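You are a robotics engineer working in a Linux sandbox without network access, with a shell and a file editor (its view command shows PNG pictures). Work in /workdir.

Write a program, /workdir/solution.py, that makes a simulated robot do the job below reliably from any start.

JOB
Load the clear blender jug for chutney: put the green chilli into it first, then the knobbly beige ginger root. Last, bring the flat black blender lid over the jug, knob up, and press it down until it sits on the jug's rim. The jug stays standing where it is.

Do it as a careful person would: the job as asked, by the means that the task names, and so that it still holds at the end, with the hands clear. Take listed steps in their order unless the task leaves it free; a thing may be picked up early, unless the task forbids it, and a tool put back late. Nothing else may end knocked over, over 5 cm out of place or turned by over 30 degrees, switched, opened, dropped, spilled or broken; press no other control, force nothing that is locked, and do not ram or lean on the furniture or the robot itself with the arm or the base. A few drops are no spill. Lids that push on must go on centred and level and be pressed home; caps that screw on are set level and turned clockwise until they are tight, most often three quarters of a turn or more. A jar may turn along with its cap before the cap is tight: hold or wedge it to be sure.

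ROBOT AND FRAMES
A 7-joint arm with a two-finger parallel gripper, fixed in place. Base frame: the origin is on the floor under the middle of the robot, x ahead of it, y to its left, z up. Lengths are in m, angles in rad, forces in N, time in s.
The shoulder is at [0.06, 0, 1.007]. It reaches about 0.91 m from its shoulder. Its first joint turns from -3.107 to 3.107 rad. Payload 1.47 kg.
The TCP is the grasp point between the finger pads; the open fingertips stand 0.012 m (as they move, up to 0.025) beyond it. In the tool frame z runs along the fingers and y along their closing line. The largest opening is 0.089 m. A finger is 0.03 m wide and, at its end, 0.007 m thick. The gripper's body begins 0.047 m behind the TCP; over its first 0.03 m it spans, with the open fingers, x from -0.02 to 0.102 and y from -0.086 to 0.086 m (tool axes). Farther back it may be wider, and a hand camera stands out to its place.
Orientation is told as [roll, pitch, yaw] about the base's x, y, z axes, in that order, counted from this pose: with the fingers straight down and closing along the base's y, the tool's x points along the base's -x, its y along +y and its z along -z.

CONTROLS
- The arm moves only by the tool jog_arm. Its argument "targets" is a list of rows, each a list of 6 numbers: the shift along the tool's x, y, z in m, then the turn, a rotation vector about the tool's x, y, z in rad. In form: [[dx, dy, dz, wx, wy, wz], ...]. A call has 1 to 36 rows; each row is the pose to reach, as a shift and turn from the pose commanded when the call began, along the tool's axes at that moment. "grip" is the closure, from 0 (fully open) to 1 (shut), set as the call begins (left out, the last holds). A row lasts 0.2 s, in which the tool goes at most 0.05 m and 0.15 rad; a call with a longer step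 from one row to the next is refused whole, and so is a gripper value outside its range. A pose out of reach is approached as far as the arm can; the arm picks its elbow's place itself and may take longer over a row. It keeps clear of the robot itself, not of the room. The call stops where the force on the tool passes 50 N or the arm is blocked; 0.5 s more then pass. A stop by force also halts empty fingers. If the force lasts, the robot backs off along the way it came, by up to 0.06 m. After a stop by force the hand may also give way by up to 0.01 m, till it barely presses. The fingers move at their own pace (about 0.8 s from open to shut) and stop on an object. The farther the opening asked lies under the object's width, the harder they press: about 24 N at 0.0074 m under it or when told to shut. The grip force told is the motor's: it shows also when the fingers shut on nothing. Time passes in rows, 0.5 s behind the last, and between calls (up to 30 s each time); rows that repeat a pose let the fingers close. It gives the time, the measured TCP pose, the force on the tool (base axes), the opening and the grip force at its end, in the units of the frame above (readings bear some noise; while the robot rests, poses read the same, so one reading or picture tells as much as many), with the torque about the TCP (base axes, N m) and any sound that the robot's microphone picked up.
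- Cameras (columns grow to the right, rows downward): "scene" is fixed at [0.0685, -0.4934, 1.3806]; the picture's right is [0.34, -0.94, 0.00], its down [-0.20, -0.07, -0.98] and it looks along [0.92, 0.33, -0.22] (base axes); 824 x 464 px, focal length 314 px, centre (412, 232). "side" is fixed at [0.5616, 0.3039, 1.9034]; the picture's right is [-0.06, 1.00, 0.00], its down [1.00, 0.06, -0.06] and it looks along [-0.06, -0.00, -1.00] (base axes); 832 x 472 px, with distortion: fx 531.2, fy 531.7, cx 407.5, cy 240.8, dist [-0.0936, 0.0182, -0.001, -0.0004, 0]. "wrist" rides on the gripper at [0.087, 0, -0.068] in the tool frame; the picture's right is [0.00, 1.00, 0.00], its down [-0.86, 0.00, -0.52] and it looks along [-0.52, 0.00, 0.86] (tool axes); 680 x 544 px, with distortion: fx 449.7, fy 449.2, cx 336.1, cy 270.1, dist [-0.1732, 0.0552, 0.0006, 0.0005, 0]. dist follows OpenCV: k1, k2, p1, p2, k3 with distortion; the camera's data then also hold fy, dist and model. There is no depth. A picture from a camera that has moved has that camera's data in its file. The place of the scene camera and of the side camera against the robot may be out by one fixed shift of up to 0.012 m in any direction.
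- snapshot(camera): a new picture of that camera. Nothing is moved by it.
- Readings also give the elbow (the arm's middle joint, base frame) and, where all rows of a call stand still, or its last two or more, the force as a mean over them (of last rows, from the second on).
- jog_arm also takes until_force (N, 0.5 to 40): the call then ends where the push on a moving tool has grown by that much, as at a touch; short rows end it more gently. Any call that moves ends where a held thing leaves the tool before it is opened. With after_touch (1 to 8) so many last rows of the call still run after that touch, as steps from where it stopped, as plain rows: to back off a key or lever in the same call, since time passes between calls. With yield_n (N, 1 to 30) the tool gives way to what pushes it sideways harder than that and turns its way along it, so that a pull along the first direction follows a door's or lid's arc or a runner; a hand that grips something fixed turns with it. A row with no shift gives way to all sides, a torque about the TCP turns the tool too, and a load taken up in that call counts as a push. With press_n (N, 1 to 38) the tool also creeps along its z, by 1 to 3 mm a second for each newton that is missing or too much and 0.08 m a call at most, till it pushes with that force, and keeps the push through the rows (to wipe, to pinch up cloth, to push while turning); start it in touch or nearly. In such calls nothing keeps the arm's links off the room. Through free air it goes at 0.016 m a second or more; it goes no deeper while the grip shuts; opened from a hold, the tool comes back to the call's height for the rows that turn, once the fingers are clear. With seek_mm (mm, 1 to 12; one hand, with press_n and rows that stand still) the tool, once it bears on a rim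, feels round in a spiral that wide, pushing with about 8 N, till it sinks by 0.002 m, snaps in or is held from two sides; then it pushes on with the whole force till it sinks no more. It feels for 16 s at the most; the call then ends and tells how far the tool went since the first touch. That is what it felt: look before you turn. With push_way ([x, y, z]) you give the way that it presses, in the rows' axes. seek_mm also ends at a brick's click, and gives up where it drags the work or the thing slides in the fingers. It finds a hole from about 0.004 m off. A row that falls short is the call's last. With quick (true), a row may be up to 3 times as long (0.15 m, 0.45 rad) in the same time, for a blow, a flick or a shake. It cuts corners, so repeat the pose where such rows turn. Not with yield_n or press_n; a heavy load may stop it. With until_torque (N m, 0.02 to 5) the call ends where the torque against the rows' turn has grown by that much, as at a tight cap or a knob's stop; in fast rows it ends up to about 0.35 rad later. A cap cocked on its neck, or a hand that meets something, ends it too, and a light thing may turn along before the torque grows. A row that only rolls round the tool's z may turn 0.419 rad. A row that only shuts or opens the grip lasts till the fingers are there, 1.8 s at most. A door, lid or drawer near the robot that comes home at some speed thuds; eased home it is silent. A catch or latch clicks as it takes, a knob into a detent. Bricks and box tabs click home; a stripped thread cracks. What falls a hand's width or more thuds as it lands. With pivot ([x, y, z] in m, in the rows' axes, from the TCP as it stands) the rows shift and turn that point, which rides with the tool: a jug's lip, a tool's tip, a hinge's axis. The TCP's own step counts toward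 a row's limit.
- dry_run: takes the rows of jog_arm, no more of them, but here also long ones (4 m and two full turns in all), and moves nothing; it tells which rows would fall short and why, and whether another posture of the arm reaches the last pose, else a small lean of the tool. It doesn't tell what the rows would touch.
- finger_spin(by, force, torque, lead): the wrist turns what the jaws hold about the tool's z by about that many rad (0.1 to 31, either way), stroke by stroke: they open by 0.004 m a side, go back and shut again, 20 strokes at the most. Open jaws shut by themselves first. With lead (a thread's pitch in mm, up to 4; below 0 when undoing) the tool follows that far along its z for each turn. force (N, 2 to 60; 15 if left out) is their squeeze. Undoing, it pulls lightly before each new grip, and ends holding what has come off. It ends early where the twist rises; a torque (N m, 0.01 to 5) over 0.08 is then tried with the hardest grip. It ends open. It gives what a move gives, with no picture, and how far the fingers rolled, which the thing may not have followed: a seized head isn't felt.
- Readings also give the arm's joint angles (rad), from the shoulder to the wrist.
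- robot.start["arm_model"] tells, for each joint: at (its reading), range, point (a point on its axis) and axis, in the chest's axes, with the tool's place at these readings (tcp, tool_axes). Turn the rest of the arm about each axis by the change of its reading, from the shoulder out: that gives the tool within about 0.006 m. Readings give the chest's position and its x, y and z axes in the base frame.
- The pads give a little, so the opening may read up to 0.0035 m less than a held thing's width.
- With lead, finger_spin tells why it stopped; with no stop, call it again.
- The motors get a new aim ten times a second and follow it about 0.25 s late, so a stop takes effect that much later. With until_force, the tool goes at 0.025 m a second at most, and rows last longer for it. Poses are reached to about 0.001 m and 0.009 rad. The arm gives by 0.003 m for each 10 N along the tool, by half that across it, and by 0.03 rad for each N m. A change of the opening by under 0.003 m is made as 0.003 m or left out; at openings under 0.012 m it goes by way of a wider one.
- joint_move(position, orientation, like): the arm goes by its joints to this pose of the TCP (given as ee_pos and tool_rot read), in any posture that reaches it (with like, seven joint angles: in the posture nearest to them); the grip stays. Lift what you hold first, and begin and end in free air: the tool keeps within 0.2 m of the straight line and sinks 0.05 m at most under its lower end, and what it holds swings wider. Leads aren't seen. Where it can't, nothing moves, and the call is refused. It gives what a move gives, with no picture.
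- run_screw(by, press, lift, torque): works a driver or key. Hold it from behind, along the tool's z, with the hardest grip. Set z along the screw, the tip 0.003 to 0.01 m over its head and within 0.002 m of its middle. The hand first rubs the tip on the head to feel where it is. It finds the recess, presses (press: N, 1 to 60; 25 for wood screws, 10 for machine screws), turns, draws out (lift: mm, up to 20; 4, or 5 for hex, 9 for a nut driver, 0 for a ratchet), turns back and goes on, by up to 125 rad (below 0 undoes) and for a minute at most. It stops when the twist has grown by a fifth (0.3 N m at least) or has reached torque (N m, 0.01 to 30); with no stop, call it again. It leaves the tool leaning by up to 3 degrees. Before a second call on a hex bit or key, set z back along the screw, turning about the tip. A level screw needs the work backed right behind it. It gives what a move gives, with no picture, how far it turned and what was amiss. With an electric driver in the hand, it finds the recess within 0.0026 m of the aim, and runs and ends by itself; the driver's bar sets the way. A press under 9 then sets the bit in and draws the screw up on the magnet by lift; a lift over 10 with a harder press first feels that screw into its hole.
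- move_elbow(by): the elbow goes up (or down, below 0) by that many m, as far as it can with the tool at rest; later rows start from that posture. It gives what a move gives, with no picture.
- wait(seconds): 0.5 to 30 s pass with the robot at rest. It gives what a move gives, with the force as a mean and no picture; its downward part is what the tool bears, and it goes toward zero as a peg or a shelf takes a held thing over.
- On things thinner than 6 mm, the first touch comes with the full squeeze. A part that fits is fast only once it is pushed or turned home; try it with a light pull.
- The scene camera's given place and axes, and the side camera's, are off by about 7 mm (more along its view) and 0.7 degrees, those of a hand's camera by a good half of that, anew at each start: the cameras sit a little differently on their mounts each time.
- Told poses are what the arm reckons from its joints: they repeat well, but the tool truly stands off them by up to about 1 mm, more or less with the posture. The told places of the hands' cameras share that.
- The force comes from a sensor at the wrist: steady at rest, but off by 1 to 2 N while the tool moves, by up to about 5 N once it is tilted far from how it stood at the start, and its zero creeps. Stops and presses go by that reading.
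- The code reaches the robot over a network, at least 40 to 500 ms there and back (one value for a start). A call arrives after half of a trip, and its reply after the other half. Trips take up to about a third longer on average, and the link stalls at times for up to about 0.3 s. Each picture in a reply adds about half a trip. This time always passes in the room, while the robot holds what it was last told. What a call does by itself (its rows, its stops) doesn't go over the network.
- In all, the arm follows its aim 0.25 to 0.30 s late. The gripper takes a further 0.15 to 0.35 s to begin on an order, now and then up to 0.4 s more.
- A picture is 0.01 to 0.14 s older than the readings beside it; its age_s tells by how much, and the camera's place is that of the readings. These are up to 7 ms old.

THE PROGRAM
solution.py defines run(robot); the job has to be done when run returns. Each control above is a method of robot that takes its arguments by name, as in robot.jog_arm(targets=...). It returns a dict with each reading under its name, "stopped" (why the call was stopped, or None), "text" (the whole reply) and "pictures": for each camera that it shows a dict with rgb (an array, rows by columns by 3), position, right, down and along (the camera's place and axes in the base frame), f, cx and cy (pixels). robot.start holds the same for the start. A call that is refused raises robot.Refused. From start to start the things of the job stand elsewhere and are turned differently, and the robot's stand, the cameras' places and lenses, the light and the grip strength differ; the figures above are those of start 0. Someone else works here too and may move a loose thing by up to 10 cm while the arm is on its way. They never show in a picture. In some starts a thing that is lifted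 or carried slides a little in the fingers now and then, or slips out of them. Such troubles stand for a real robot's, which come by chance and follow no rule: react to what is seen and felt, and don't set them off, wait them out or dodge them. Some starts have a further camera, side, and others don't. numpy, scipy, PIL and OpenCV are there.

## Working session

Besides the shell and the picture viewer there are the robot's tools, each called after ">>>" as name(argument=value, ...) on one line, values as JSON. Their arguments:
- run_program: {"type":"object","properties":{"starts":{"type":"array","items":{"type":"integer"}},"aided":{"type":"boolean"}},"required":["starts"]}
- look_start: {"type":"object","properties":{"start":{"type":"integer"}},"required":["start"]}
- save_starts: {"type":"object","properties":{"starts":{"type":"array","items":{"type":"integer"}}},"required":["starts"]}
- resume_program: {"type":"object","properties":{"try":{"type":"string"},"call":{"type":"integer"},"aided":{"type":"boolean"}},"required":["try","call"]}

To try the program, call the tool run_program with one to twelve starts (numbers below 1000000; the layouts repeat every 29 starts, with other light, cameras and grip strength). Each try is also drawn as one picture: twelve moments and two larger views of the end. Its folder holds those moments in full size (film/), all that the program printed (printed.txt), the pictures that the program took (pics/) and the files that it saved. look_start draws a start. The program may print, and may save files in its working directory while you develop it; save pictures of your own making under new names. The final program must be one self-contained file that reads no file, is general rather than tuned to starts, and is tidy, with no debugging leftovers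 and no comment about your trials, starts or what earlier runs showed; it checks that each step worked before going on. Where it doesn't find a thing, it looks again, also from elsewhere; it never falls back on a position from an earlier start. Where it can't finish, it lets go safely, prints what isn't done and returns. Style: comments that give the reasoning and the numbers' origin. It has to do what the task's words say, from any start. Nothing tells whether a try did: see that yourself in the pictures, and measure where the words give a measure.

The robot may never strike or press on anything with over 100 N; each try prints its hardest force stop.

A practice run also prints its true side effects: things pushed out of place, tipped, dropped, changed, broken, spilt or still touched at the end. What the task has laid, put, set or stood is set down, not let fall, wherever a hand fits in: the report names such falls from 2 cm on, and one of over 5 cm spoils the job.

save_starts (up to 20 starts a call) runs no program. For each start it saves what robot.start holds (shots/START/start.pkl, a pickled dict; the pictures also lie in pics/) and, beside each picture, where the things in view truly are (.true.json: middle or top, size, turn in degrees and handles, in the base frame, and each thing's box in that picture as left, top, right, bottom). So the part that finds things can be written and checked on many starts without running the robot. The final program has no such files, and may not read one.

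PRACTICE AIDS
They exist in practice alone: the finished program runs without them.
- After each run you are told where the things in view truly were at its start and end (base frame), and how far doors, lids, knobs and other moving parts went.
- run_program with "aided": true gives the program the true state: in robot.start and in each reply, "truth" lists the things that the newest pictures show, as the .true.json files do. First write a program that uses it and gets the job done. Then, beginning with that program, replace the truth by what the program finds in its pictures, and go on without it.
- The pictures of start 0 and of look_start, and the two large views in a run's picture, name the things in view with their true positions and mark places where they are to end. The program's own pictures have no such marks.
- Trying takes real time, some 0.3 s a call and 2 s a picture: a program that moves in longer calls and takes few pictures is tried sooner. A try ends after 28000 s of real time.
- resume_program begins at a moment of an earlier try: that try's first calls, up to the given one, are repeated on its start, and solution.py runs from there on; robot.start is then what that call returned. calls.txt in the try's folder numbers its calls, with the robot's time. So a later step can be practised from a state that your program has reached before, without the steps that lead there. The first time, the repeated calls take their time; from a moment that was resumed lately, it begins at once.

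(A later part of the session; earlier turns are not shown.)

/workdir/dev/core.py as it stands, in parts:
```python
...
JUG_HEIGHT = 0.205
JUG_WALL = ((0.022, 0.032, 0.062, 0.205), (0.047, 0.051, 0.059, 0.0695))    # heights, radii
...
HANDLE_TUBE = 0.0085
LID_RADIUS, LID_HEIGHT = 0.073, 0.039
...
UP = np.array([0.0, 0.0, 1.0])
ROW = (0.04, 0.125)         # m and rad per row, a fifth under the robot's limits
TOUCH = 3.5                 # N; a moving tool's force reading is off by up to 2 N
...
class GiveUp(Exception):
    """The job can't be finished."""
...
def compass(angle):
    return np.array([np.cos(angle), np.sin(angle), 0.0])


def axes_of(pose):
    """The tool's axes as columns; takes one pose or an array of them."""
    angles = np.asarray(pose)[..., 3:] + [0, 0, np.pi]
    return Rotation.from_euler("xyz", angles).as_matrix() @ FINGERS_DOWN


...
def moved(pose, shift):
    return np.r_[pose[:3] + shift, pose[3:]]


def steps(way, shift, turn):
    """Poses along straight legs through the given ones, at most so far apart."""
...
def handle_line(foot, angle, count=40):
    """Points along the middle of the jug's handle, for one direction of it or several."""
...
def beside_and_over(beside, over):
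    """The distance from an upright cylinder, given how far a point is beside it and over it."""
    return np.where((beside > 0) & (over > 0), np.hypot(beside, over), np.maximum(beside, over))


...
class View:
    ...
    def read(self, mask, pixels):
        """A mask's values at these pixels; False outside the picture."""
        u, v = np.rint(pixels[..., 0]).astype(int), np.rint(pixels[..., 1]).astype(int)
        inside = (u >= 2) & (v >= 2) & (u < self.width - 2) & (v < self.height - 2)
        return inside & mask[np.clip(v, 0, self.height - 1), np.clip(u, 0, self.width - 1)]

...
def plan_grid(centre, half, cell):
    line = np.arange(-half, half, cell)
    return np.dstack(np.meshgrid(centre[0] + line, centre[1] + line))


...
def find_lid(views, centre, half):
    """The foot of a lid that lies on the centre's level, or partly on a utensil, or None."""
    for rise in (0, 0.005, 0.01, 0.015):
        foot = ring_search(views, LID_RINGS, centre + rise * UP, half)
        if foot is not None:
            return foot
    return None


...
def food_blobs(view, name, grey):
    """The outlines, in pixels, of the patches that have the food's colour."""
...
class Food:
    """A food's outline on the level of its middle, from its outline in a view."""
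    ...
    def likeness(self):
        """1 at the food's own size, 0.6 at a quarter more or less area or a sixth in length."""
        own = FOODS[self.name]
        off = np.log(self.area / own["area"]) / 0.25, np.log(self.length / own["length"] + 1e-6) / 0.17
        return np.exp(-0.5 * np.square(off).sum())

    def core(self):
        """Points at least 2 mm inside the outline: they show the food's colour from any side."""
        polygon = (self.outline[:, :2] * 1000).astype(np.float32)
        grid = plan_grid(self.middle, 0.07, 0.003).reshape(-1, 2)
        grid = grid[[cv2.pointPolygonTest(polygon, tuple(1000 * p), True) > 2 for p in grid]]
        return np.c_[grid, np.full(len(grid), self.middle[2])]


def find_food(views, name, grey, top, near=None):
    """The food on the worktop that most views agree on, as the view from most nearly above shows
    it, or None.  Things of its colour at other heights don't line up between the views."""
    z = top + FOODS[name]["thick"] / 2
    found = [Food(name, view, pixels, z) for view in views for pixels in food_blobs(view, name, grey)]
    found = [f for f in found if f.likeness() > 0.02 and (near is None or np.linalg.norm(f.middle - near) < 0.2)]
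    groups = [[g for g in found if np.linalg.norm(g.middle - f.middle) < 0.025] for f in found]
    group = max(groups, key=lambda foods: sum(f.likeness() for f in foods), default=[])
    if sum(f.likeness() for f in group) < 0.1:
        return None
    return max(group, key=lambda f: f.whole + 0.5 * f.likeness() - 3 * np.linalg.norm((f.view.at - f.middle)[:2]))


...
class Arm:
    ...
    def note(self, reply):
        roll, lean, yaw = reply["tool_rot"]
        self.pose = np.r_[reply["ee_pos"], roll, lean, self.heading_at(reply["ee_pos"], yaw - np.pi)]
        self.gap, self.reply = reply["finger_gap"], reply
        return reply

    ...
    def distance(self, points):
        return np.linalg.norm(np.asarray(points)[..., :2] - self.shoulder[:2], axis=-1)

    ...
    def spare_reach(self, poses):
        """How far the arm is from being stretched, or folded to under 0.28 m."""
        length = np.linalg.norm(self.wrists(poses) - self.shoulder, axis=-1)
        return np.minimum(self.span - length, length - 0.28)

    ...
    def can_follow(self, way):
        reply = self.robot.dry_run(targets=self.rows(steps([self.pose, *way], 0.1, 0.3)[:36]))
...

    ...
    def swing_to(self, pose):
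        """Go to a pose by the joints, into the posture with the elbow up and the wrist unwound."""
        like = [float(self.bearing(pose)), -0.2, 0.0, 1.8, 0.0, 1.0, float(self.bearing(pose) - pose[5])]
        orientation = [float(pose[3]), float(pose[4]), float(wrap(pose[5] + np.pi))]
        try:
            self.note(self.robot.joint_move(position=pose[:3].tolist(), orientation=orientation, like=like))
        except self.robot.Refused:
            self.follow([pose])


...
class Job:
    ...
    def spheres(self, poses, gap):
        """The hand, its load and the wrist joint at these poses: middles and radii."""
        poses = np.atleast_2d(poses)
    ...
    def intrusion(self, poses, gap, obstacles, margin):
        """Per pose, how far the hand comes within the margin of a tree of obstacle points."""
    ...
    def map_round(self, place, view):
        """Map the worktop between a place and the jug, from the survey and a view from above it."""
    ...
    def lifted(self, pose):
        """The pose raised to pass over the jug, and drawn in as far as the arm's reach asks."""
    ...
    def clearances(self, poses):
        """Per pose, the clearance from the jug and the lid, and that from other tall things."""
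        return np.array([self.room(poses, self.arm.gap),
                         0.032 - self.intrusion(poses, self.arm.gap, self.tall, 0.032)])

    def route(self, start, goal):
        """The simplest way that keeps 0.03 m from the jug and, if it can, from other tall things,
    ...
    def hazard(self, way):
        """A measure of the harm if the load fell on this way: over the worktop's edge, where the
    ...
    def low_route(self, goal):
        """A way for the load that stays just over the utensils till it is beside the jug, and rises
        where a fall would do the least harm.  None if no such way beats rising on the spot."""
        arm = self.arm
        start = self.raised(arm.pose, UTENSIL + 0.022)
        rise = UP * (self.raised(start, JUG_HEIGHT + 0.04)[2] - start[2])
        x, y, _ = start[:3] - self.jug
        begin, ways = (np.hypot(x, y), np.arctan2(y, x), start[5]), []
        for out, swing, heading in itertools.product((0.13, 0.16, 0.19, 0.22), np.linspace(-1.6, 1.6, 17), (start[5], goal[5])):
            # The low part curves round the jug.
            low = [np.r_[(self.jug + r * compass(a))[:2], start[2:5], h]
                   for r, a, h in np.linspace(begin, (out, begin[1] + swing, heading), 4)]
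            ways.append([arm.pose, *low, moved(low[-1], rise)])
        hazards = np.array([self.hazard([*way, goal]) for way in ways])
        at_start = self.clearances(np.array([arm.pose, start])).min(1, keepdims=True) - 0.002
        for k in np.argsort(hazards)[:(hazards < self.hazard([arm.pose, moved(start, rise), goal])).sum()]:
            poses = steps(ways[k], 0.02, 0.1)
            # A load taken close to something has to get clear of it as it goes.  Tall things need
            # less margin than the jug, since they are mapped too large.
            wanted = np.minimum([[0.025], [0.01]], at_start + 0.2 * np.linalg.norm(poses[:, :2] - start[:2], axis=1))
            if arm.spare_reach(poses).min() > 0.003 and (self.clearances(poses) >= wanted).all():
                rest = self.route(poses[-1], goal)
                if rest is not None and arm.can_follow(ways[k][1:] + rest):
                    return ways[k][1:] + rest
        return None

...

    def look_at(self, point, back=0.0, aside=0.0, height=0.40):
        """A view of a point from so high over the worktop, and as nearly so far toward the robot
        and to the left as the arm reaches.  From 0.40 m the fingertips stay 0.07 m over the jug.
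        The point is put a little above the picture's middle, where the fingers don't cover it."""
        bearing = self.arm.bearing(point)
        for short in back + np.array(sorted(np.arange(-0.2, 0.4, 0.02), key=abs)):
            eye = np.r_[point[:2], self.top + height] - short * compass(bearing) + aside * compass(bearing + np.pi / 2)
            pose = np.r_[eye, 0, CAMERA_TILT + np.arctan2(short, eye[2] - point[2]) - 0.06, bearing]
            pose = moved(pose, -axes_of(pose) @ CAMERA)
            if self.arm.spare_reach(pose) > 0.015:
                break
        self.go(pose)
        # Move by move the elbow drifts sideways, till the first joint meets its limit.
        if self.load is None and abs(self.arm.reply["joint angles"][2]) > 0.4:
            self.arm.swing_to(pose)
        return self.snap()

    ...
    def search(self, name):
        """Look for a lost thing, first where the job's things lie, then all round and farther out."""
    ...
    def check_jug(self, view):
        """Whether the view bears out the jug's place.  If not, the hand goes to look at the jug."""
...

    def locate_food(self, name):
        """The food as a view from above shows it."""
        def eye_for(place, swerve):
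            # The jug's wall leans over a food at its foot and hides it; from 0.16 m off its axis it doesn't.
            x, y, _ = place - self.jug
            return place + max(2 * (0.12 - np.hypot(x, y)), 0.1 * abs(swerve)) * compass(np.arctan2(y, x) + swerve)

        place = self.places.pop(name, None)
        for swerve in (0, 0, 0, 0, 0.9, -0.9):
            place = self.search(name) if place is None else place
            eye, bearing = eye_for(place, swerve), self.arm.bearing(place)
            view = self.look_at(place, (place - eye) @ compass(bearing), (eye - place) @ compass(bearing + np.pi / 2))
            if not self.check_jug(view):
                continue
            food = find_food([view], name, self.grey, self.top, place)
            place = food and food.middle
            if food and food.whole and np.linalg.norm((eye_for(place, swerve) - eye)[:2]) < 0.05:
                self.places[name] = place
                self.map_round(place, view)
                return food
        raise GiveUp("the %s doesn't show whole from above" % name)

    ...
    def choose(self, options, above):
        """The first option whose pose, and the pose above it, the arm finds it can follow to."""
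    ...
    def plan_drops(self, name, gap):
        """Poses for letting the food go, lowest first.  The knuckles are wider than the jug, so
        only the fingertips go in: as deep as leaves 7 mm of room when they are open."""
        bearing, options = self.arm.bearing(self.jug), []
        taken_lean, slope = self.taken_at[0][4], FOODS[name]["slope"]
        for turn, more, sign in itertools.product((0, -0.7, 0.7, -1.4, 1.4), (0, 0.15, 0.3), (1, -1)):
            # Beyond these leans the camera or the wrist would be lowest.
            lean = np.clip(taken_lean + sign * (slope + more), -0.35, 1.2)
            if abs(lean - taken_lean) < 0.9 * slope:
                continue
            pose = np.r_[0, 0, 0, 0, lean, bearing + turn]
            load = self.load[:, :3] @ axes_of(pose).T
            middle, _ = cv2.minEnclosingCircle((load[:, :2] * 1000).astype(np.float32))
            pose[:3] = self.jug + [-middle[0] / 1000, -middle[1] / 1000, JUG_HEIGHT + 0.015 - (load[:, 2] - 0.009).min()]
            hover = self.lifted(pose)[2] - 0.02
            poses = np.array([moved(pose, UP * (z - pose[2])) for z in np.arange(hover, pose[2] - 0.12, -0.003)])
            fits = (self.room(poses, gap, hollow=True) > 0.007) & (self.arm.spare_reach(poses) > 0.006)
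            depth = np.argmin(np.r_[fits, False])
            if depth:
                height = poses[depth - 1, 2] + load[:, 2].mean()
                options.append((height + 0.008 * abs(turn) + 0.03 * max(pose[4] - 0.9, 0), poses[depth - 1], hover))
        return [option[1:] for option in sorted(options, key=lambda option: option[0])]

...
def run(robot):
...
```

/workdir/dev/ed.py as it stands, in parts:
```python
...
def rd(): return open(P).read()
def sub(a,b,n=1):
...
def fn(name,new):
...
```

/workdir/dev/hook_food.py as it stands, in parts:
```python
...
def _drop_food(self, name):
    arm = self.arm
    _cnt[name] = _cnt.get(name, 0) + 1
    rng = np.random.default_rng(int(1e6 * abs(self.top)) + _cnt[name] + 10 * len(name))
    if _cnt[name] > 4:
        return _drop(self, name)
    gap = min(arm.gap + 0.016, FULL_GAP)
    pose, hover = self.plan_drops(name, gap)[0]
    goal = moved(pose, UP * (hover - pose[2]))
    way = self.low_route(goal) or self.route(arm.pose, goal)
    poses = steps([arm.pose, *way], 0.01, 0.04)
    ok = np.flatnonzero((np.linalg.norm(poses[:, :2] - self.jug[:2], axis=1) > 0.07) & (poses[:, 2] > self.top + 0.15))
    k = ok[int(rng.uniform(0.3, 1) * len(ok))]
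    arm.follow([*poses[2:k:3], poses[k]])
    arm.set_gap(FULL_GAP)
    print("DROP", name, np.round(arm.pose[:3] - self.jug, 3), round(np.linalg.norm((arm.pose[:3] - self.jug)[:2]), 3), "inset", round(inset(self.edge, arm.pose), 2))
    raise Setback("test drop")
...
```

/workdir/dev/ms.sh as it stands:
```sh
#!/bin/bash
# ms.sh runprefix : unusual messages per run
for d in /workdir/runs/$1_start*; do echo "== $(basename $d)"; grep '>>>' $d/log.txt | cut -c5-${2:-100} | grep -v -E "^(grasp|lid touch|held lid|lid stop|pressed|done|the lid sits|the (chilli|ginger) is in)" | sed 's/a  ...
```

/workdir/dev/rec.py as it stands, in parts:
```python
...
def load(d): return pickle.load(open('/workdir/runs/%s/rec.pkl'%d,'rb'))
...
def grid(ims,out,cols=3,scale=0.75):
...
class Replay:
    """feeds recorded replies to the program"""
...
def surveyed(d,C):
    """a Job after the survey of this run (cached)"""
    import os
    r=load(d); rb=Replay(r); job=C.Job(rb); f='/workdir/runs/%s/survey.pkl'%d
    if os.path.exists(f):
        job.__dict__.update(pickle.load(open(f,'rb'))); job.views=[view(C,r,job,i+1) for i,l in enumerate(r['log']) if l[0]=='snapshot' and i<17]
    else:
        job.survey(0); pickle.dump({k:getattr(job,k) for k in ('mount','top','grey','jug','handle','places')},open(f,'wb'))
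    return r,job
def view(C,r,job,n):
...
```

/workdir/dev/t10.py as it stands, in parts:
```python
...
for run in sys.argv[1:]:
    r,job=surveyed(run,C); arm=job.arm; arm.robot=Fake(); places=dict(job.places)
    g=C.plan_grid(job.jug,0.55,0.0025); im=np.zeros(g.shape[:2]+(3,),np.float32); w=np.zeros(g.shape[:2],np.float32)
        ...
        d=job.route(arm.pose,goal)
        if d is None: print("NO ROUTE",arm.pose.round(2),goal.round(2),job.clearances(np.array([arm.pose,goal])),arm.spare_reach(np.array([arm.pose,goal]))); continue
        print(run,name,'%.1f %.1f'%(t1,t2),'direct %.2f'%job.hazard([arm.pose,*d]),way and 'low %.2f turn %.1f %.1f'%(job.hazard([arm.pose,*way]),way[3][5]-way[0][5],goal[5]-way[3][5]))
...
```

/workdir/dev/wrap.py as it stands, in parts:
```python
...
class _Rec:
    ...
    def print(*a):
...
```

```bash
cd /workdir/dev && cat >> rec.py <<'E'
class Stop(BaseException): pass
def state(d,upto,hook=None,src='/workdir/dev/core.py'):
    """the Job's fields just after call upto of that run (cached); needs the code that made the run"""
    import os,types
    f='/workdir/runs/%s/state%d.pkl'%(d,upto); r=load(d)
    if not os.path.exists(f):
        m=types.ModuleType('m'); exec(open(src).read()+(open(hook).read() if hook else ''),m.__dict__); m.print=lambda *a:None
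        r2=dict(r); r2['log']=r['log'][:upto]+[('stop',0,0)]; rb=Replay(r2); rb.truth={}; job=m.Job(rb); m.Job=lambda robot:job
        try: m.run(rb)
        except (AssertionError,TypeError) as e: assert rb.n>=upto,(rb.n,e)
        pickle.dump({k:v for k,v in job.__dict__.items() if k not in('robot','arm','views')},open(f,'wb'))
    C=core(); r,job=surveyed(d,C); job.__dict__.update(pickle.load(open(f,'rb')))
    k=upto-1
    while isinstance(r['log'][k][2],str) or 'ee_pos' not in r['log'][k][2]: k-=1
    job.arm.note(r['log'][k][2])
    class Fake:
        Refused=Refused
        def dry_run(s,**k): return {}
    job.arm.robot=Fake()
    return C,r,job
E
cat > t12.py <<'E'
from rec import *
import time
np.set_printoptions(precision=3,suppress=True)
for d,n,name in (('025_start14',244,'ginger'),('025_start16',260,'ginger'),('025_start21',257,'ginger'),('025_start25',103,'chilli')):
    C,r,job=state(d,n,'hook_food.py'); arm=job.arm
    o=job.plan_drops(name,min(arm.gap+0.016,0.089)); print(d,len(o),arm.pose,arm.spare_reach(arm.pose),job.clearances(arm.pose[None]).T, job.lifted(arm.pose)-np.r_[job.jug,0,0,0])
    for p,h in o[:25:3]:
        g=C.moved(p,C.UP*(h-p[2])); t=time.time(); w=job.route(arm.pose,g); t1=time.time(); l=job.low_route(g)
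        print('  ',g[2:],arm.spare_reach(g).round(3),w and len(w),l and len(l),round(t1-t,1),round(time.time()-t1,1))
E
python3 t12.py 2>&1 | tail -40
```

```text
025_start14 0 [ 0.341  0.514  0.869 -0.002 -0.595  3.27 ] 0.16553214950934086 [[0.002 0.032]] [-0.145  0.051  0.271 -0.002 -0.595  3.27 ]
025_start16 13 [ 0.479  0.429  0.872  0.098 -0.599  1.814] 0.049879398690480414 [[-0.01  0.01]] [-0.073  0.089  0.274  0.098 -0.599  1.814]
   [1.088 0.    0.051 0.597] 0.058 None None 0.0 0.0
   [1.088 0.    0.051 1.297] 0.061 3 None 0.1 0.0
   [ 1.088  0.     0.051 -0.803] 0.043 None None 0.1 0.1
   [ 1.081  0.    -0.099  1.997] 0.056 3 6 0.1 0.1
   [ 1.074  0.    -0.249  1.997] 0.051 3 6 0.1 0.1
025_start21 15 [ 0.361  0.611  0.871  0.003 -0.445  2.647] 0.02529711264060941 [[0.029 0.018]] [-0.1    0.113  0.268  0.003 -0.445  2.647]
   [1.079 0.    0.193 0.877] 0.085 None None 0.1 0.0
   [1.073 0.    0.043 0.877] 0.048 None None 0.1 0.0
   [1.073 0.    0.043 0.177] 0.044 None None 0.0 0.0
   [1.073 0.    0.043 2.277] 0.048 3 None 0.1 0.0
   [ 1.066  0.    -0.107  1.577] 0.022 None None 0.0 0.0
025_start25 15 [ 0.627  0.301  0.878  0.007 -0.152  0.355] 0.03193445102116721 [[0.009 0.007]] [ 0.104 -0.065  0.275  0.007 -0.152  0.355]
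   [1.108 0.    0.602 0.686] 0.153 None None 0.1 0.0
   [1.108 0.    0.602 1.386] 0.183 None None 0.1 0.1
   [ 1.108  0.     0.602 -0.714] 0.1 None None 0.1 0.1
   [ 1.114  0.     0.752 -0.714] 0.105 None None 0.1 0.1
   [1.118 0.    0.902 1.386] 0.13 None None 0.1 0.1
```

```bash
cd /workdir/dev && cat > t13.py <<'E'
from rec import *
np.set_printoptions(precision=3,suppress=True)
C,r,job=state('025_start14',244,'hook_food.py'); ims=[]
ns=[i+1 for i,l in enumerate(r['log']) if l[0]=='snapshot' and l and i>200 and r['log'][i-1][0]!='joint_move' or (l[0]=='snapshot' and i>200 and r['log'][i-1][2]['ee_pos'][2]<1.15)]
print(ns)
for n in (209,221,236,252,267,283):
    n=min(ns,key=lambda k:abs(k-n)); v=view(C,r,job,n); im=v.rgb.copy()
    for b in C.food_blobs(v,'ginger',job.grey):
        f=C.Food('ginger',v,b,job.top+0.013); print(n,f.middle,round(f.area*1e4,1),round(f.length,3),round(f.likeness(),2),f.whole)
        cv2.polylines(im,[b.astype(np.int32)],True,(255,0,0),1)
    cv2.putText(im,str(n),(5,20),0,0.7,(255,255,0),2); ims.append(im)
grid(ims,'a.png',3,0.7)
E
python3 t13.py
```

```text
[209, 213, 215, 221, 236, 240, 242, 252, 268, 284, 300, 316, 332]
209 [0.414 0.525 0.813] 29.5 0.096 0.56 True
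221 [0.396 0.519 0.813] 25.5 0.069 0.03 True
236 [0.4   0.52  0.813] 26.0 0.092 0.28 True
252 [0.398 0.523 0.813] 23.1 0.068 0.01 True
268 [0.715 0.791 0.813] 17.2 0.099 0.01 False
268 [0.789 0.85  0.813] 45.3 0.159 0.01 False
284 [0.717 0.787 0.813] 7.5 0.062 0.0 False
284 [0.786 0.842 0.813] 32.7 0.143 0.06 False
```

View /workdir/v/a.png

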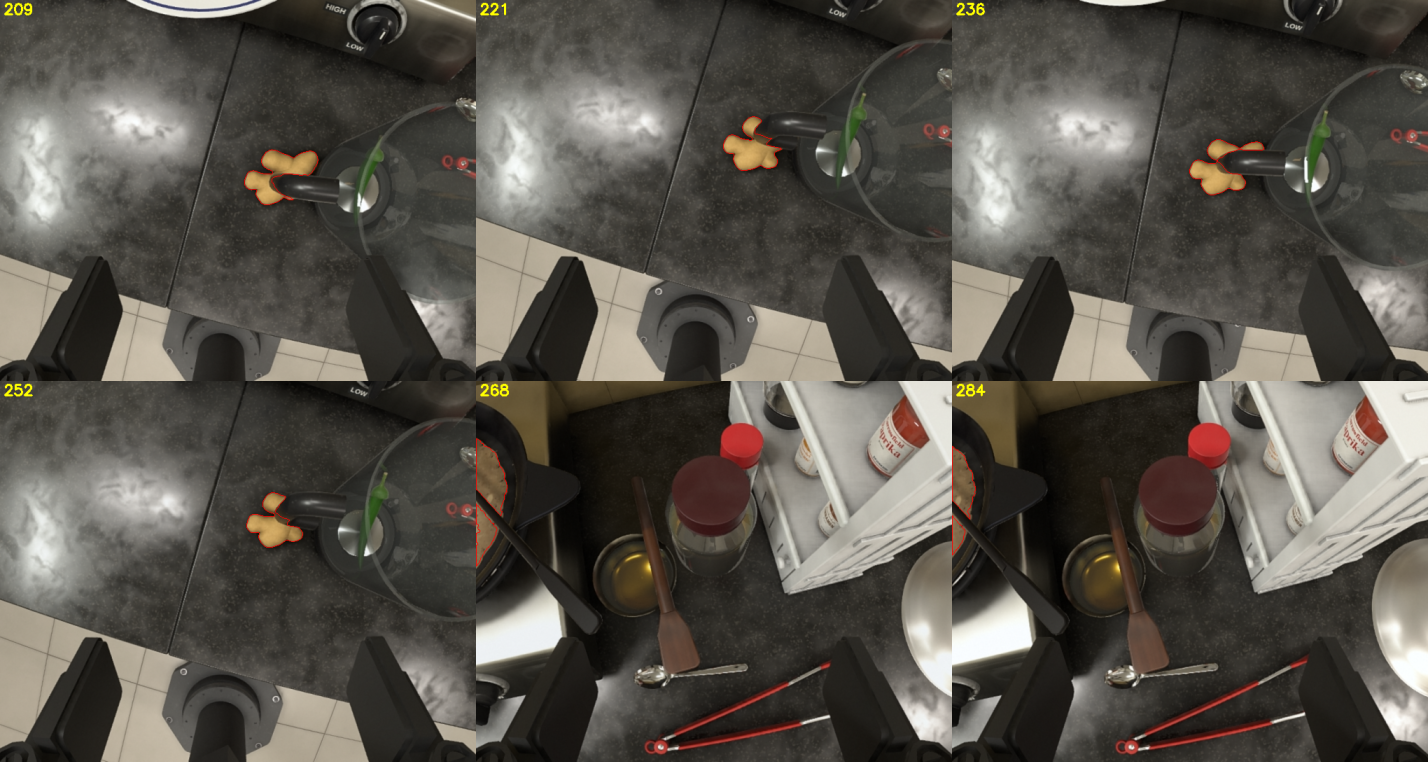

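```bash
cd /workdir/dev && cat > p7.py <<'E'
from ed import *
fn("room",'''
    def from_jug(self, points, hollow=False):
        """How far points are from the jug and its handle.  A hollow jug may be reached into."""
        local = points - self.jug
        out = np.hypot(local[..., 0], local[..., 1]) - np.interp(local[..., 2], *JUG_WALL)
        out = abs(out + 0.002) - 0.002 if hollow else out
        clear = beside_and_over(out, local[..., 2] - JUG_HEIGHT)
        for point in handle_line(self.jug, self.handle, 14):
            clear = np.minimum(clear, np.linalg.norm(points - point, axis=-1) - HANDLE_TUBE - 0.002)
        return clear

    def room(self, poses, gap, hollow=False, lid=True):
        """Per pose, the clearance from the jug and the lid."""
        points, radii = self.spheres(poses, gap)
        if self.jug is None:
            return points[..., 2].min(1) - (self.top + JUG_HEIGHT)
        clear = self.from_jug(points, hollow)
        if lid and "lid" in self.places:
            local = points - self.places["lid"]
            out = np.hypot(local[..., 0], local[..., 1]) - LID_RADIUS
            clear = np.minimum(clear, beside_and_over(out, local[..., 2] - LID_HEIGHT))
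        return (clear - radii).min(1)
''')
fn("route",'''
    def ways(self, start, goal):
        """Ways between two poses, simple ones first, then detours at random for cramped places."""
        back, ahead = (moved(pose, -0.08 * axes_of(pose)[:, 2]) for pose in (start, goal))
        yield from ([goal], [self.lifted(start), goal], [self.lifted(goal), goal],
                    [self.lifted(start), self.lifted(goal), goal],
                    [back, self.lifted(back), goal], [self.lifted(start), self.lifted(ahead), ahead, goal],
                    [back, self.lifted(back), self.lifted(ahead), ahead, goal])
        random = np.random.default_rng(0)

        def detour(pose):
            """From a low pose a little aside, then up, leaning so that the arm reaches there."""
            if pose[2] > self.top + JUG_HEIGHT:
                return []
            aside = pose + random.uniform([-0.06, -0.06, 0, 0, 0, -0.3], [0.06, 0.06, 0.1, 0, 0.3, 0.3])
            lean, heading = random.uniform([-0.2, 0], [0.9, 1])
            return [aside, self.lifted(np.r_[aside[:3], 0, lean, start[5] + heading * (goal[5] - start[5])])]

        for _ in range(60):
            yield [*detour(start), *detour(goal)[::-1], goal]

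    def route(self, start, goal):
        """The simplest way that keeps 0.03 m from the jug and 0.015 m from other tall things, or as
        far as its own ends do; failing that the best one, or None if that comes too near the jug."""
        wanted = np.minimum([0.03, 0.015], self.clearances(np.array([start, goal])).min(1) - 0.002)
        rated = []
        for way in self.ways(start, goal):
            poses = steps([start, *way], 0.01, 0.05)
            if self.arm.spare_reach(poses).min() > min(0.003, self.arm.spare_reach(start)):
                clear = np.minimum(self.clearances(poses).min(1), wanted)
                if (clear >= wanted).all():
                    return way
                if clear[0] >= min(wanted[0], 0.005):
                    rated.append((clear.sum(), way))
        return max(rated, key=lambda option: option[0])[1] if rated else None
''')
sub("""                         0.032 - self.intrusion(poses, self.arm.gap, self.tall, 0.032)])""","""                         0.02 - self.intrusion(poses, self.arm.gap, self.tall, 0.02)])""")
sub("(0, 0.15, 0.3), (1, -1))","(0, 0.15, 0.3, 0.6, 0.9), (1, -1))")
sub("""                options.append((height + 0.008 * abs(turn) + 0.03 * max(pose[4] - 0.9, 0), poses[depth - 1], hover))""",
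"""                cost = height + 0.008 * abs(turn) + 0.03 * max(lean - 0.9, 0) + 0.03 * max(more - 0.3, 0)
                options.append((cost, poses[depth - 1], hover))""")
fn("locate_food",'''
    def vantage(self, place, used):
        """A new place for the camera over a food: right above it, or as far off as it takes to see
        past the jug's wall and handle, which lean over a food at its foot."""
        spots, eyes = (plan_grid(place, half, cell).reshape(-1, 2) for half, cell in ((0.05, 0.0125), (0.2, 0.025)))
        spots, eyes = (np.c_[p, np.full(len(p), self.top + z)] for p, z in ((spots, 0.015), (eyes, EYE)))
        sights = np.linspace(spots[:, None], eyes, 40)[:22]             # as high as the jug is
        hidden = (self.from_jug(sights) < 0).any(0).mean(0)
        too_far = np.maximum(self.arm.distance(eyes) - max(self.arm.distance(place), 0.7), 0)
        costs = hidden + 0.7 * np.linalg.norm((eyes - place)[:, :2], axis=1) + 5 * too_far
        for eye in used:
            costs += np.linalg.norm(eyes - eye, axis=1) < 0.06
        return eyes[costs.argmin()]

    def locate_food(self, name):
        """The food as a view from above shows it."""
        place = self.places.pop(name, None)
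        for _ in range(3):
            place, used = self.search(name) if place is None else place, []
            for _ in range(4):
                eye, bearing = self.vantage(place, used), self.arm.bearing(place)
                view = self.look_at(place, (place - eye) @ compass(bearing), (eye - place) @ compass(bearing + np.pi / 2))
                if not self.check_jug(view):
                    continue
                # Here a part of it will do, as a hint where to look next.
                food = find_food([view], name, self.grey, self.top, place, least=0.003)
                if food is None:
                    break
                aimed_at, place = np.linalg.norm((food.middle - place)[:2]) < 0.03, food.middle
                if aimed_at and food.whole and food.likeness() > 0.1:
                    self.places[name] = place
                    self.map_round(place, view)
                    return food
                used += [eye] * int(aimed_at)
            place = None
        raise GiveUp("the %s doesn't show whole from above" % name)
''')
sub("def find_food(views, name, grey, top, near=None):","def find_food(views, name, grey, top, near=None, least=0.1):")
sub("if f.likeness() > 0.02 and","if f.likeness() > least / 5 and")
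sub("for f in group) < 0.1:","for f in group) < least:")
sub("def look_at(self, point, back=0.0, aside=0.0, height=0.40):","def look_at(self, point, back=0.0, aside=0.0, height=EYE):")
sub("""and to the left as the arm reaches.  From 0.40 m the fingertips stay 0.07 m over the jug.
        The point is put a little above the picture's middle, where the fingers don't cover it.""","""and to the left as the arm reaches.  The point is put a little above the picture's middle,
        where the fingers don't cover it.""")
sub("ROW = (0.04","EYE = 0.40                  # m; with the camera so high, the fingertips stay 0.07 m over the jug\nROW = (0.04")
E
python3 p7.py && python3 t12.py 2>&1 | tail -40; python3 - <<'E'
s=open('hook_food.py').read()
s=s.replace("""    pose, hover = self.plan_drops(name, gap)[0]
    goal = moved(pose, UP * (hover - pose[2]))
    way = self.low_route(goal) or self.route(arm.pose, goal)
""","""    goal, = self.choose([(moved(p, UP * (h - p[2])),) for p, h in self.plan_drops(name, gap)], lambda p: p)
    way = self.low_route(goal) or self.route(arm.pose, goal)
""").replace("rng.uniform(0.3, 1)","rng.uniform(0.6, 1)")
open('hook_food.py','w').write(s)
E
cd ..; cat dev/core.py dev/hook_food.py dev/wrap.py > solution.py
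```

```text
025_start14 9 [ 0.341  0.514  0.869 -0.002 -0.595  3.27 ] 0.16553214950934086 [[0.002 0.02 ]] [-0.145  0.051  0.271 -0.002 -0.595  3.27 ]
   [1.113 0.    0.346 0.827] 0.074 3 None 0.3 0.4
   [ 1.113  0.     0.346 -0.573] 0.013 3 None 0.3 0.7
   [1.121 0.    0.646 1.527] 0.113 3 7 0.3 0.4
025_start16 23 [ 0.479  0.429  0.872  0.098 -0.599  1.814] 0.049879398690480414 [[-0.01  0.01]] [-0.073  0.089  0.274  0.098 -0.599  1.814]
   [1.088 0.    0.051 0.597] 0.058 3 None 0.1 0.0
   [1.088 0.    0.051 1.297] 0.061 3 None 0.2 0.0
   [ 1.081  0.    -0.099  1.297] 0.034 3 None 0.1 0.0
   [ 1.098  0.     0.351 -0.103] 0.114 3 None 0.1 0.1
   [ 1.081  0.    -0.099  1.997] 0.056 3 6 0.2 0.1
   [1.098 0.    0.351 1.997] 0.064 3 6 0.2 0.1
   [1.102 0.    0.651 0.597] 0.151 3 None 0.3 0.0
   [ 1.102  0.     0.651 -0.803] 0.073 3 None 0.2 0.0
025_start21 25 [ 0.361  0.611  0.871  0.003 -0.445  2.647] 0.02529711264060941 [[0.029 0.018]] [-0.1    0.113  0.268  0.003 -0.445  2.647]
   [1.079 0.    0.193 0.877] 0.085 3 None 0.1 0.0
   [1.073 0.    0.043 0.877] 0.048 3 None 0.1 0.0
   [1.088 0.    0.493 0.877] 0.164 3 None 0.1 0.0
   [ 1.066  0.    -0.107  0.877] 0.011 3 None 0.1 0.0
   [1.073 0.    0.043 2.277] 0.048 3 None 0.1 0.0
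   [ 1.066  0.    -0.107  1.577] 0.022 3 None 0.1 0.0
   [ 1.066  0.    -0.107 -0.523] 0.036 3 None 0.1 0.0
   [1.093 0.    0.793 0.177] 0.181 3 None 0.1 0.0
   [1.093 0.    0.793 2.277] 0.073 3 None 0.2 0.0
025_start25 25 [ 0.627  0.301  0.878  0.007 -0.152  0.355] 0.03193445102116721 [[0.009 0.007]] [ 0.104 -0.065  0.275  0.007 -0.152  0.355]
   [1.108 0.    0.602 0.686] 0.153 3 None 0.1 0.0
   [1.108 0.    0.602 1.386] 0.183 3 None 0.1 0.1
   [ 1.108  0.     0.602 -0.714] 0.1 3 None 0.7 0.1
   [ 1.114  0.     0.752 -0.714] 0.105 3 None 0.8 0.1
   [1.118 0.    0.902 1.386] 0.13 3 None 0.1 0.1
   [ 1.121  0.     1.2   -0.014] 0.085 3 None 0.1 0.0
   [1.121 0.    1.2   2.086] 0.129 3 None 0.1 0.2
   [ 1.121  0.     1.2   -0.714] 0.127 3 None 0.7 0.1
   [1.121 0.    1.2   0.686] 0.021 3 None 0.1 0.0
```

```bash
cd /workdir/dev && cat > p8.py <<'E'
from ed import *
fn("clearances",'''
    def clearances(self, way):
        """The least clearance along a way from the jug and the lid, and from other tall things; zero
        if it leaves the arm's reach.  Its ends may lie close to something: what counts there is only
        that it gets clear as it goes, by 1 mm in 10."""
        poses = np.vstack([way[0], steps(way, 0.012, 0.06)])
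        if self.arm.spare_reach(poses[1:]).min() < min(0.003, self.arm.spare_reach(way[0]) - 0.001):
            return np.zeros(2)
        clear = np.array([self.room(poses, self.arm.gap), 0.02 - self.intrusion(poses, self.arm.gap, self.tall, 0.02)])
        gone = np.r_[0, np.linalg.norm(np.diff(poses[:, :3], axis=0), axis=1).cumsum()]
        enough = np.minimum(clear[:, :1] + 0.1 * gone, clear[:, -1:] + 0.1 * (gone[-1] - gone)) - 0.002
        return np.minimum(np.where(clear < enough, clear, np.inf).min(1), MARGINS)
''')
fn("route",'''
    def route(self, start, goal):
        """The simplest way that keeps the margins; failing that the best one, or None if that comes
        within 5 mm of the jug."""
        rated = []
        for way in self.ways(start, goal):
            clear = self.clearances([start, *way])
            if (clear >= MARGINS).all():
                return way
            if clear[0] > 0.005:
                rated.append((clear.sum(), way))
        return max(rated, key=lambda option: option[0])[1] if rated else None
''')
s=rd(); a=s.index("        at_start = self.clearances"); b=s.index("        return None\n",a)
open(P,'w').write(s[:a]+'''        for k in np.argsort(hazards)[:(hazards < self.hazard([arm.pose, moved(start, rise), goal])).sum()]:
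            rest = (self.clearances(ways[k]) >= MARGINS).all() and self.route(ways[k][-1], goal)
            if rest and arm.can_follow(ways[k][1:] + rest):
                return ways[k][1:] + rest
'''+s[b:])
sub("ROW = (0.04","MARGINS = (0.025, 0.01)     # m kept from the jug, and from other tall things, which are mapped too large\nROW = (0.04")
E
python3 p8.py && sed -i 's/job.clearances(arm.pose\[None\]).T, //' t12.py && python3 t12.py 2>&1 | awk 'NR%2==0' | cut -c1-100; python3 t10.py 019_start17 019_start19 019_start24 019_start26 018_start10 018_start12; cd ..; cat dev/core.py dev/hook_food.py dev/wrap.py > solution.py
```

```text
   [1.113 0.    0.346 0.827] 0.074 3 None 0.8 0.5
   [1.121 0.    0.646 1.527] 0.113 3 None 0.7 0.4
   [1.088 0.    0.051 0.597] 0.058 3 None 0.3 0.0
   [ 1.081  0.    -0.099  1.297] 0.034 3 None 0.3 0.0
   [ 1.081  0.    -0.099  1.997] 0.056 3 None 0.3 0.1
   [1.102 0.    0.651 0.597] 0.151 3 None 0.2 0.0
025_start21 25 [ 0.361  0.611  0.871  0.003 -0.445  2.647] 0.02529711264060941 [-0.1    0.113  0.268
   [1.073 0.    0.043 0.877] 0.048 3 None 0.5 0.0
   [ 1.066  0.    -0.107  0.877] 0.011 3 None 0.5 0.0
   [ 1.066  0.    -0.107  1.577] 0.022 3 None 0.4 0.0
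   [1.093 0.    0.793 0.177] 0.181 3 None 0.2 0.0
025_start25 25 [ 0.627  0.301  0.878  0.007 -0.152  0.355] 0.03193445102116721 [ 0.104 -0.065  0.275
   [1.108 0.    0.602 1.386] 0.183 3 None 0.1 0.2
   [ 1.114  0.     0.752 -0.714] 0.105 3 None 0.6 0.1
   [ 1.121  0.     1.2   -0.014] 0.085 3 None 0.6 0.0
   [ 1.121  0.     1.2   -0.714] 0.127 3 None 0.7 0.1Traceback (most recent call last):
  File "/workdir/dev/t10.py", line 22, in <module>
    food=C.find_food(job.views,name,job.grey,job.top); o=job.plan_grasps(food,[])
                                                         ~~~~~~~~~~~~~~~^^^^^^^^^
TypeError: Job.plan_grasps() missing 1 required positional argument: 'cramped'
```

```bash
cd /workdir/dev && sed -i 's/plan_grasps(food,\[\])/plan_grasps(food,[],False)/; s/places=dict(job.places)/places=dict(job.places); job.low_places=list(places.values())/; s/job.clearances(np.array(\[arm.pose,goal\])),//' t10.py; python3 t10.py 019_start17 019_start19 019_start24 019_start26 018_start10 018_start12
```

```text
019_start17 chilli 1.5 0.1 direct 0.38 low 0.37 turn 0.1 0.0
019_start17 ginger 1.4 0.3 direct 0.84 low 0.39 turn -2.1 0.0
019_start17 lid 1.2 0.2 direct 2.53 low 0.37 turn 0.7 0.0
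019_start19 chilli 1.1 0.3 direct 4.58 low 1.63 turn -0.7 0.0
019_start19 ginger 1.0 0.9 direct 9.66 low 6.48 turn -0.5 0.0
019_start19 lid 1.1 1.9 direct 5.97 low 1.49 turn 0.9 0.0
019_start24 chilli 1.0 0.1 direct 10.78 low 1.55 turn -0.9 0.0
019_start24 ginger 1.0 0.7 direct 1.10 low 0.68 turn -0.7 0.0
019_start24 lid 1.2 0.2 direct 2.90 low 1.24 turn 0.0 0.4
019_start26 chilli 1.2 0.8 direct 7.07 low 2.48 turn 1.1 0.0
019_start26 ginger 1.1 0.3 direct 0.87 low 0.38 turn -0.9 0.0
019_start26 lid 1.1 0.2 direct 3.18 low 0.44 turn 0.0 0.6
018_start10 chilli 1.0 0.5 direct 8.14 low 2.74 turn 0.0 0.9
018_start10 ginger 1.0 0.4 direct 2.17 low 0.46 turn 0.0 0.4
018_start10 lid 1.2 0.3 direct 1.57 low 0.50 turn 0.0 0.5
018_start12 chilli 1.2 0.1 direct 7.77 low 0.76 turn -1.5 0.0
018_start12 ginger 1.3 0.7 direct 0.89 low 0.70 turn -2.7 0.0
018_start12 lid 1.1 0.3 direct 3.29 low 0.72 turn 0.0 0.5
```

>>> run_program(starts=[14,16,21,25], aided=true)

```text
start 14: the program ran to its end; ended at 552 s after 319 calls; force stops 0; side effects: none; picture: runs/026_start14/film.png
truly, at the start (base frame, m): chilli middle [0.544, 0.245, 0.81], turned -13.0 degrees; blender jug middle [0.467, 0.476, 0.903], turned 144.0 degrees; ginger root middle [0.169, 0.521, 0.814], turned -45.0 degrees; blender lid middle [0.67, 0.074, 0.819], turned 41.0 degrees
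truly, at the end (base frame, m): chilli middle [0.508, 0.46, 0.852], turned 37.0 degrees; blender jug middle [0.48, 0.471, 0.903], turned 139.0 degrees; ginger root middle [0.495, 0.432, 0.854], turned 2.0 degrees; blender lid middle [0.67, 0.074, 0.819], turned 41.0 degrees; right burner knob middle [0.574, 0.611, 0.881], turned to 0.0 degrees (shut 0.0, open 170.0); oil spoon middle [0.718, 0.435, 0.807], turned 127.0 degrees; iron turner middle [0.754, 0.67, 0.968], turned -100.0 degrees; tongs middle [0.736, 0.346, 0.815], turned -42.0 degrees; dinner plate middle [0.475, 0.797, 0.922], turned -45.0 degrees; middle burner knob middle [0.411, 0.774, 0.881], turned to 0.0 degrees (shut 0.0, open 170.0); wooden spatula middle [0.799, 0.525, 0.869], turned -133.0 degrees; iron dosa pan middle [0.713, 0.743, 0.954], turned -56.0 degrees
truly, parts that move: right burner knob turns from 0 (shut) to 170 (open) degrees: 0 at the start, 0 to 0 on the way, 0 at the end; right pot cupboard door turns from 0 (shut) to 108 (open) degrees: 0 at the start, 0 to 0 on the way, 0 at the end; spice rack drawer slides from 0 (shut) to 70 (open) mm: 0 at the start, 0 to 0 on the way, 0 at the end; left burner knob turns from 0 (shut) to 170 (open) degrees: 0 at the start, 0 to 0 on the way, 0 at the end; left pot cupboard door turns from 0 (shut) to 108 (open) degrees: 0 at the start, 0 to 0 on the way, 0 at the end; middle burner knob turns from 0 (shut) to 170 (open) degrees: 0 at the start, 0 to 0 on the way, 0 at the end
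done: the chilli and the ginger are in the jug and its lid is on

start 16: the program ran to its end; ended at 521 s after 271 calls; force stops 0; side effects: none; picture: runs/026_start16/film.png
truly, at the start (base frame, m): chilli middle [0.424, 0.215, 0.81], turned 0.0 degrees; blender jug middle [0.555, 0.308, 0.903], turned -45.0 degrees; ginger root middle [0.241, 0.448, 0.814], turned -35.0 degrees; blender lid middle [0.673, 0.092, 0.819], turned -60.0 degrees
truly, at the end (base frame, m): chilli middle [0.578, 0.213, 0.809], turned 119.0 degrees; blender jug middle [0.555, 0.308, 0.903], turned -45.0 degrees; ginger root middle [0.241, 0.448, 0.814], turned -35.0 degrees; blender lid middle [0.673, 0.092, 0.819], turned -60.0 degrees; tongs middle [0.735, 0.276, 0.815], turned -42.0 degrees; oil spoon middle [0.718, 0.364, 0.807], turned 127.0 degrees; right burner knob middle [0.575, 0.54, 0.881], turned to 0.0 degrees (shut 0.0, open 170.0); paprika jar middle [0.944, 0.315, 1.045], turned -135.0 degrees; lid middle [0.873, 0.43, 0.94], turned -27.0 degrees; wooden spatula middle [0.8, 0.454, 0.869], turned -133.0 degrees; cinnamon jar middle [0.94, 0.311, 0.923], turned -135.0 degrees; steel oil bowl middle [0.781, 0.475, 0.831], turned -45.0 degrees; iron turner middle [0.754, 0.599, 0.968], turned -100.0 degrees
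truly, parts that move: right burner knob turns from 0 (shut) to 170 (open) degrees: 0 at the start, 0 to 0 on the way, 0 at the end; middle burner knob turns from 0 (shut) to 170 (open) degrees: 0 at the start, 0 to 0 on the way, 0 at the end; right pot cupboard door turns from 0 (shut) to 108 (open) degrees: 0 at the start, 0 to 0 on the way, 0 at the end; left pot cupboard door turns from 0 (shut) to 108 (open) degrees: 0 at the start, 0 to 0 on the way, 0 at the end
stopped, because the chilli couldn't be put into the jug; not done: put the chilli into the jug, put the ginger into the jug, press the lid onto the jug

start 21: the program ran to its end; ended at 533 s after 281 calls; force stops 0; side effects: none; picture: runs/026_start21/film.png
truly, at the start (base frame, m): chilli middle [0.418, 0.294, 0.81], turned -86.0 degrees; blender jug middle [0.424, 0.475, 0.903], turned 134.0 degrees; ginger root middle [0.238, 0.467, 0.814], turned -18.0 degrees; blender lid middle [0.679, 0.102, 0.819], turned -86.0 degrees
truly, at the end (base frame, m): chilli middle [0.459, 0.398, 0.809], turned -175.0 degrees; blender jug middle [0.424, 0.475, 0.903], turned 134.0 degrees; ginger root middle [0.238, 0.467, 0.814], turned -18.0 degrees; blender lid middle [0.679, 0.102, 0.819], turned -86.0 degrees; right burner knob middle [0.61, 0.575, 0.881], turned to 0.0 degrees (shut 0.0, open 170.0); oil spoon middle [0.753, 0.4, 0.807], turned 127.0 degrees; tongs middle [0.771, 0.311, 0.815], turned -42.0 degrees; iron turner middle [0.789, 0.635, 0.968], turned -100.0 degrees; wooden spatula middle [0.835, 0.49, 0.869], turned -133.0 degrees; steel oil bowl middle [0.816, 0.511, 0.831], turned -45.0 degrees; lid middle [0.908, 0.466, 0.94], turned -27.0 degrees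; dinner plate middle [0.51, 0.762, 0.922], turned -45.0 degrees; iron dosa pan middle [0.748, 0.707, 0.954], turned -56.0 degrees; middle burner knob middle [0.446, 0.739, 0.881], turned to 0.0 degrees (shut 0.0, open 170.0); ragi dosa middle [0.747, 0.712, 0.946], its own corners [[0.661, 0.755, 0.946], [0.688, 0.636, 0.946], [0.822, 0.653, 0.946], [0.813, 0.781, 0.946]], 100% lying open; low pan support middle [0.743, 0.711, 0.925], turned 0.0 degrees
truly, parts that move: right burner knob turns from 0 (shut) to 170 (open) degrees: 0 at the start, 0 to 0 on the way, 0 at the end; middle burner knob turns from 0 (shut) to 170 (open) degrees: 0 at the start, 0 to 0 on the way, 0 at the end; left pot cupboard door turns from 0 (shut) to 108 (open) degrees: 0 at the start, 0 to 0 on the way, 0 at the end; right pot cupboard door turns from 0 (shut) to 108 (open) degrees: 0 at the start, 0 to 0 on the way, 0 at the end
stopped, because the chilli couldn't be put into the jug; not done: put the chilli into the jug, put the ginger into the jug, press the lid onto the jug

start 25: the program ran to its end; ended at 520 s after 289 calls; force stops 0; side effects: none; picture: runs/026_start25/film.png
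truly, at the start (base frame, m): chilli middle [0.369, 0.252, 0.81], turned 157.0 degrees; blender jug middle [0.495, 0.324, 0.903], turned -50.0 degrees; ginger root middle [0.208, 0.434, 0.814], turned 11.0 degrees; blender lid middle [0.657, 0.038, 0.819], turned 74.0 degrees
truly, at the end (base frame, m): chilli middle [0.479, 0.36, 0.852], turned -146.0 degrees; blender jug middle [0.494, 0.324, 0.903], turned -50.0 degrees; ginger root middle [0.479, 0.339, 0.855], turned -112.0 degrees; blender lid middle [0.657, 0.038, 0.819], turned 74.0 degrees; right burner knob middle [0.574, 0.54, 0.881], turned to 0.0 degrees (shut 0.0, open 170.0); oil spoon middle [0.719, 0.366, 0.807], turned 125.0 degrees; tongs middle [0.735, 0.276, 0.815], turned -42.0 degrees
truly, parts that move: right burner knob turns from 0 (shut) to 170 (open) degrees: 0 at the start, 0 to 0 on the way, 0 at the end; middle burner knob turns from 0 (shut) to 170 (open) degrees: 0 at the start, 0 to 0 on the way, 0 at the end; left pot cupboard door turns from 0 (shut) to 108 (open) degrees: 0 at the start, 0 to 0 on the way, 0 at the end; right pot cupboard door turns from 0 (shut) to 108 (open) degrees: 0 at the start, 0 to 0 on the way, 0 at the end; left burner knob turns from 0 (shut) to 170 (open) degrees: 0 at the start, 0 to 0 on the way, 0 at the end
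done: the chilli and the ginger are in the jug and its lid is on
```

```bash
cd /workdir && bash dev/ms.sh 026 110 50 | grep -v -E "test drop|^DROP"
```

```text
== 026_start14
PLAN [0.544 0.246 0.808] ([0.544, 0.245, 0.81], 0) 0.225
PLAN [0.551 0.428 0.808] ([0.549, 0.423, 0.807], 60) 0.074
PLAN [0.696 0.347 0.808] ([0.696, 0.343, 0.827], 19) 0.24
PLAN [0.551 0.312 0.808] ([0.549, 0.309, 0.807], 82) 0.164
PLAN [0.616 0.46  0.808] ([0.617, 0.46, 0.809], 136) 0.13
row 3: the held thing left the tool
PLAN [0.616 0.456 0.808] ([0.616, 0.456, 0.808], 117) 0.13
PLAN [0.17  0.518 0.813] ([0.169, 0.521, 0.814], 0) 0.319
the ginger isn't where it was
PLAN [0.246 0.506 0.813] ([0.244, 0.508, 0.814], 0) 0.242
PLAN [0.355 0.51  0.813] ([0.353, 0.51, 0.814], 0) 0.138
PLAN [0.291 0.58  0.813] ([0.293, 0.584, 0.814], 0) 0.228
PLAN [0.37  0.503 0.813] ([0.377, 0.503, 0.814], 0) 0.122
PLAN [0.401 0.504 0.813] ([0.403, 0.499, 0.814], 0) 0.094
the fingers didn't come down on both sides of the ginger
PLAN [0.401 0.504 0.813] ([0.403, 0.499, 0.814], 0) 0.094
the jug may have been moved
== 026_start16
PLAN [0.426 0.215 0.808] ([0.424, 0.215, 0.81], 0) 0.156
PLAN [0.548 0.236 0.808] ([0.544, 0.238, 0.807], 82) 0.09
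the fingers didn't close on the chilli
PLAN [0.548 0.236 0.808] ([0.544, 0.238, 0.807], 82) 0.089
the fingers didn't close on the chilli
PLAN [0.554 0.25  0.808] ([0.544, 0.259, 0.807], 82) 0.077
the fingers didn't close on the chilli
PLAN [0.548 0.252 0.808] ([0.542, 0.259, 0.807], 83) 0.073
the fingers didn't close on the chilli
PLAN [0.544 0.252 0.808] ([0.537, 0.258, 0.807], 83) 0.074
the fingers didn't close on the chilli
PLAN [0.532 0.249 0.808] ([0.526, 0.257, 0.807], 83) 0.076
the fingers didn't close on the chilli
PLAN [0.53  0.249 0.808] ([0.524, 0.258, 0.807], 83) 0.076
the fingers didn't close on the chilli
PLAN [0.525 0.249 0.808] ([0.52, 0.259, 0.807], 83) 0.077
the fingers didn't close on the chilli
PLAN [0.52  0.25  0.808] ([0.516, 0.256, 0.807], 83) 0.077
the fingers didn't close on the chilli
PLAN [0.52  0.254 0.808] ([0.517, 0.26, 0.807], 83) 0.074
row 3: the held thing left the tool
PLAN [0.518 0.254 0.808] ([0.516, 0.26, 0.807], 83) 0.073
the fingers didn't close on the chilli
PLAN [0.512 0.251 0.808] ([0.509, 0.261, 0.807], 83) 0.078
the fingers didn't close on the chilli
PLAN [0.5   0.247 0.808] ([0.495, 0.255, 0.807], 83) 0.086
stopped, because the chilli couldn't be put into the jug; not done: put the chilli into the jug, put the g
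== 026_start21
PLAN [0.418 0.292 0.808] ([0.418, 0.294, 0.81], 0) 0.167
PLAN [0.502 0.381 0.808] ([0.502, 0.379, 0.809], 136) 0.098
PLAN [0.536 0.449 0.808] ([0.535, 0.452, 0.809], 161) 0.096
PLAN [0.591 0.298 0.808] ([0.591, 0.302, 0.807], 82) 0.219
PLAN [0.475 0.396 0.808] ([0.465, 0.398, 0.809], 136) 0.07
the fingers didn't close on the chilli
PLAN [0.462 0.394 0.808] ([0.462, 0.393, 0.809], 161) 0.067
the fingers didn't close on the chilli
PLAN [0.462 0.394 0.808] ([0.462, 0.392, 0.809], 161) 0.067
the fingers didn't close on the chilli
PLAN [0.461 0.394 0.808] ([0.462, 0.393, 0.809], 161) 0.066
the fingers didn't come down on both sides of the chilli
PLAN [0.462 0.394 0.808] ([0.462, 0.393, 0.809], 161) 0.067
the fingers didn't close on the chilli
PLAN [0.461 0.394 0.808] ([0.462, 0.393, 0.809], 161) 0.066
the fingers didn't close on the chilli
PLAN [0.46  0.4   0.808] ([0.46, 0.399, 0.809], 161) 0.06
the fingers didn't close on the chilli
PLAN [0.458 0.4   0.808] ([0.46, 0.399, 0.809], 161) 0.06
the fingers didn't close on the chilli
PLAN [0.459 0.401 0.808] ([0.46, 0.399, 0.809], 160) 0.059
the fingers didn't close on the chilli
PLAN [0.459 0.4   0.808] ([0.459, 0.398, 0.809], 160) 0.06
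the fingers didn't close on the chilli
stopped, because the chilli couldn't be put into the jug; not done: put the chilli into the jug, put the g
== 026_start25
PLAN [0.369 0.252 0.808] ([0.369, 0.252, 0.81], 0) 0.143
PLAN [0.53  0.19  0.808] ([0.528, 0.19, 0.809], 161) 0.161
PLAN [0.614 0.218 0.808] ([0.614, 0.216, 0.807], 60) 0.184
PLAN [0.565 0.357 0.808] ([0.56, 0.355, 0.807], 82) 0.087
PLAN [0.635 0.394 0.808] ([0.64, 0.395, 0.807], 60) 0.164
looking for the ginger
PLAN [0.213 0.433 0.814] ([0.208, 0.434, 0.814], 0) 0.281
PLAN [0.39  0.537 0.814] ([0.386, 0.54, 0.814], 0) 0.214
PLAN [0.332 0.444 0.814] ([0.328, 0.445, 0.814], 0) 0.178
PLAN [0.396 0.427 0.814] ([0.399, 0.428, 0.811], 171) 0.119
PLAN [0.394 0.505 0.814] ([0.389, 0.506, 0.811], 171) 0.183
```

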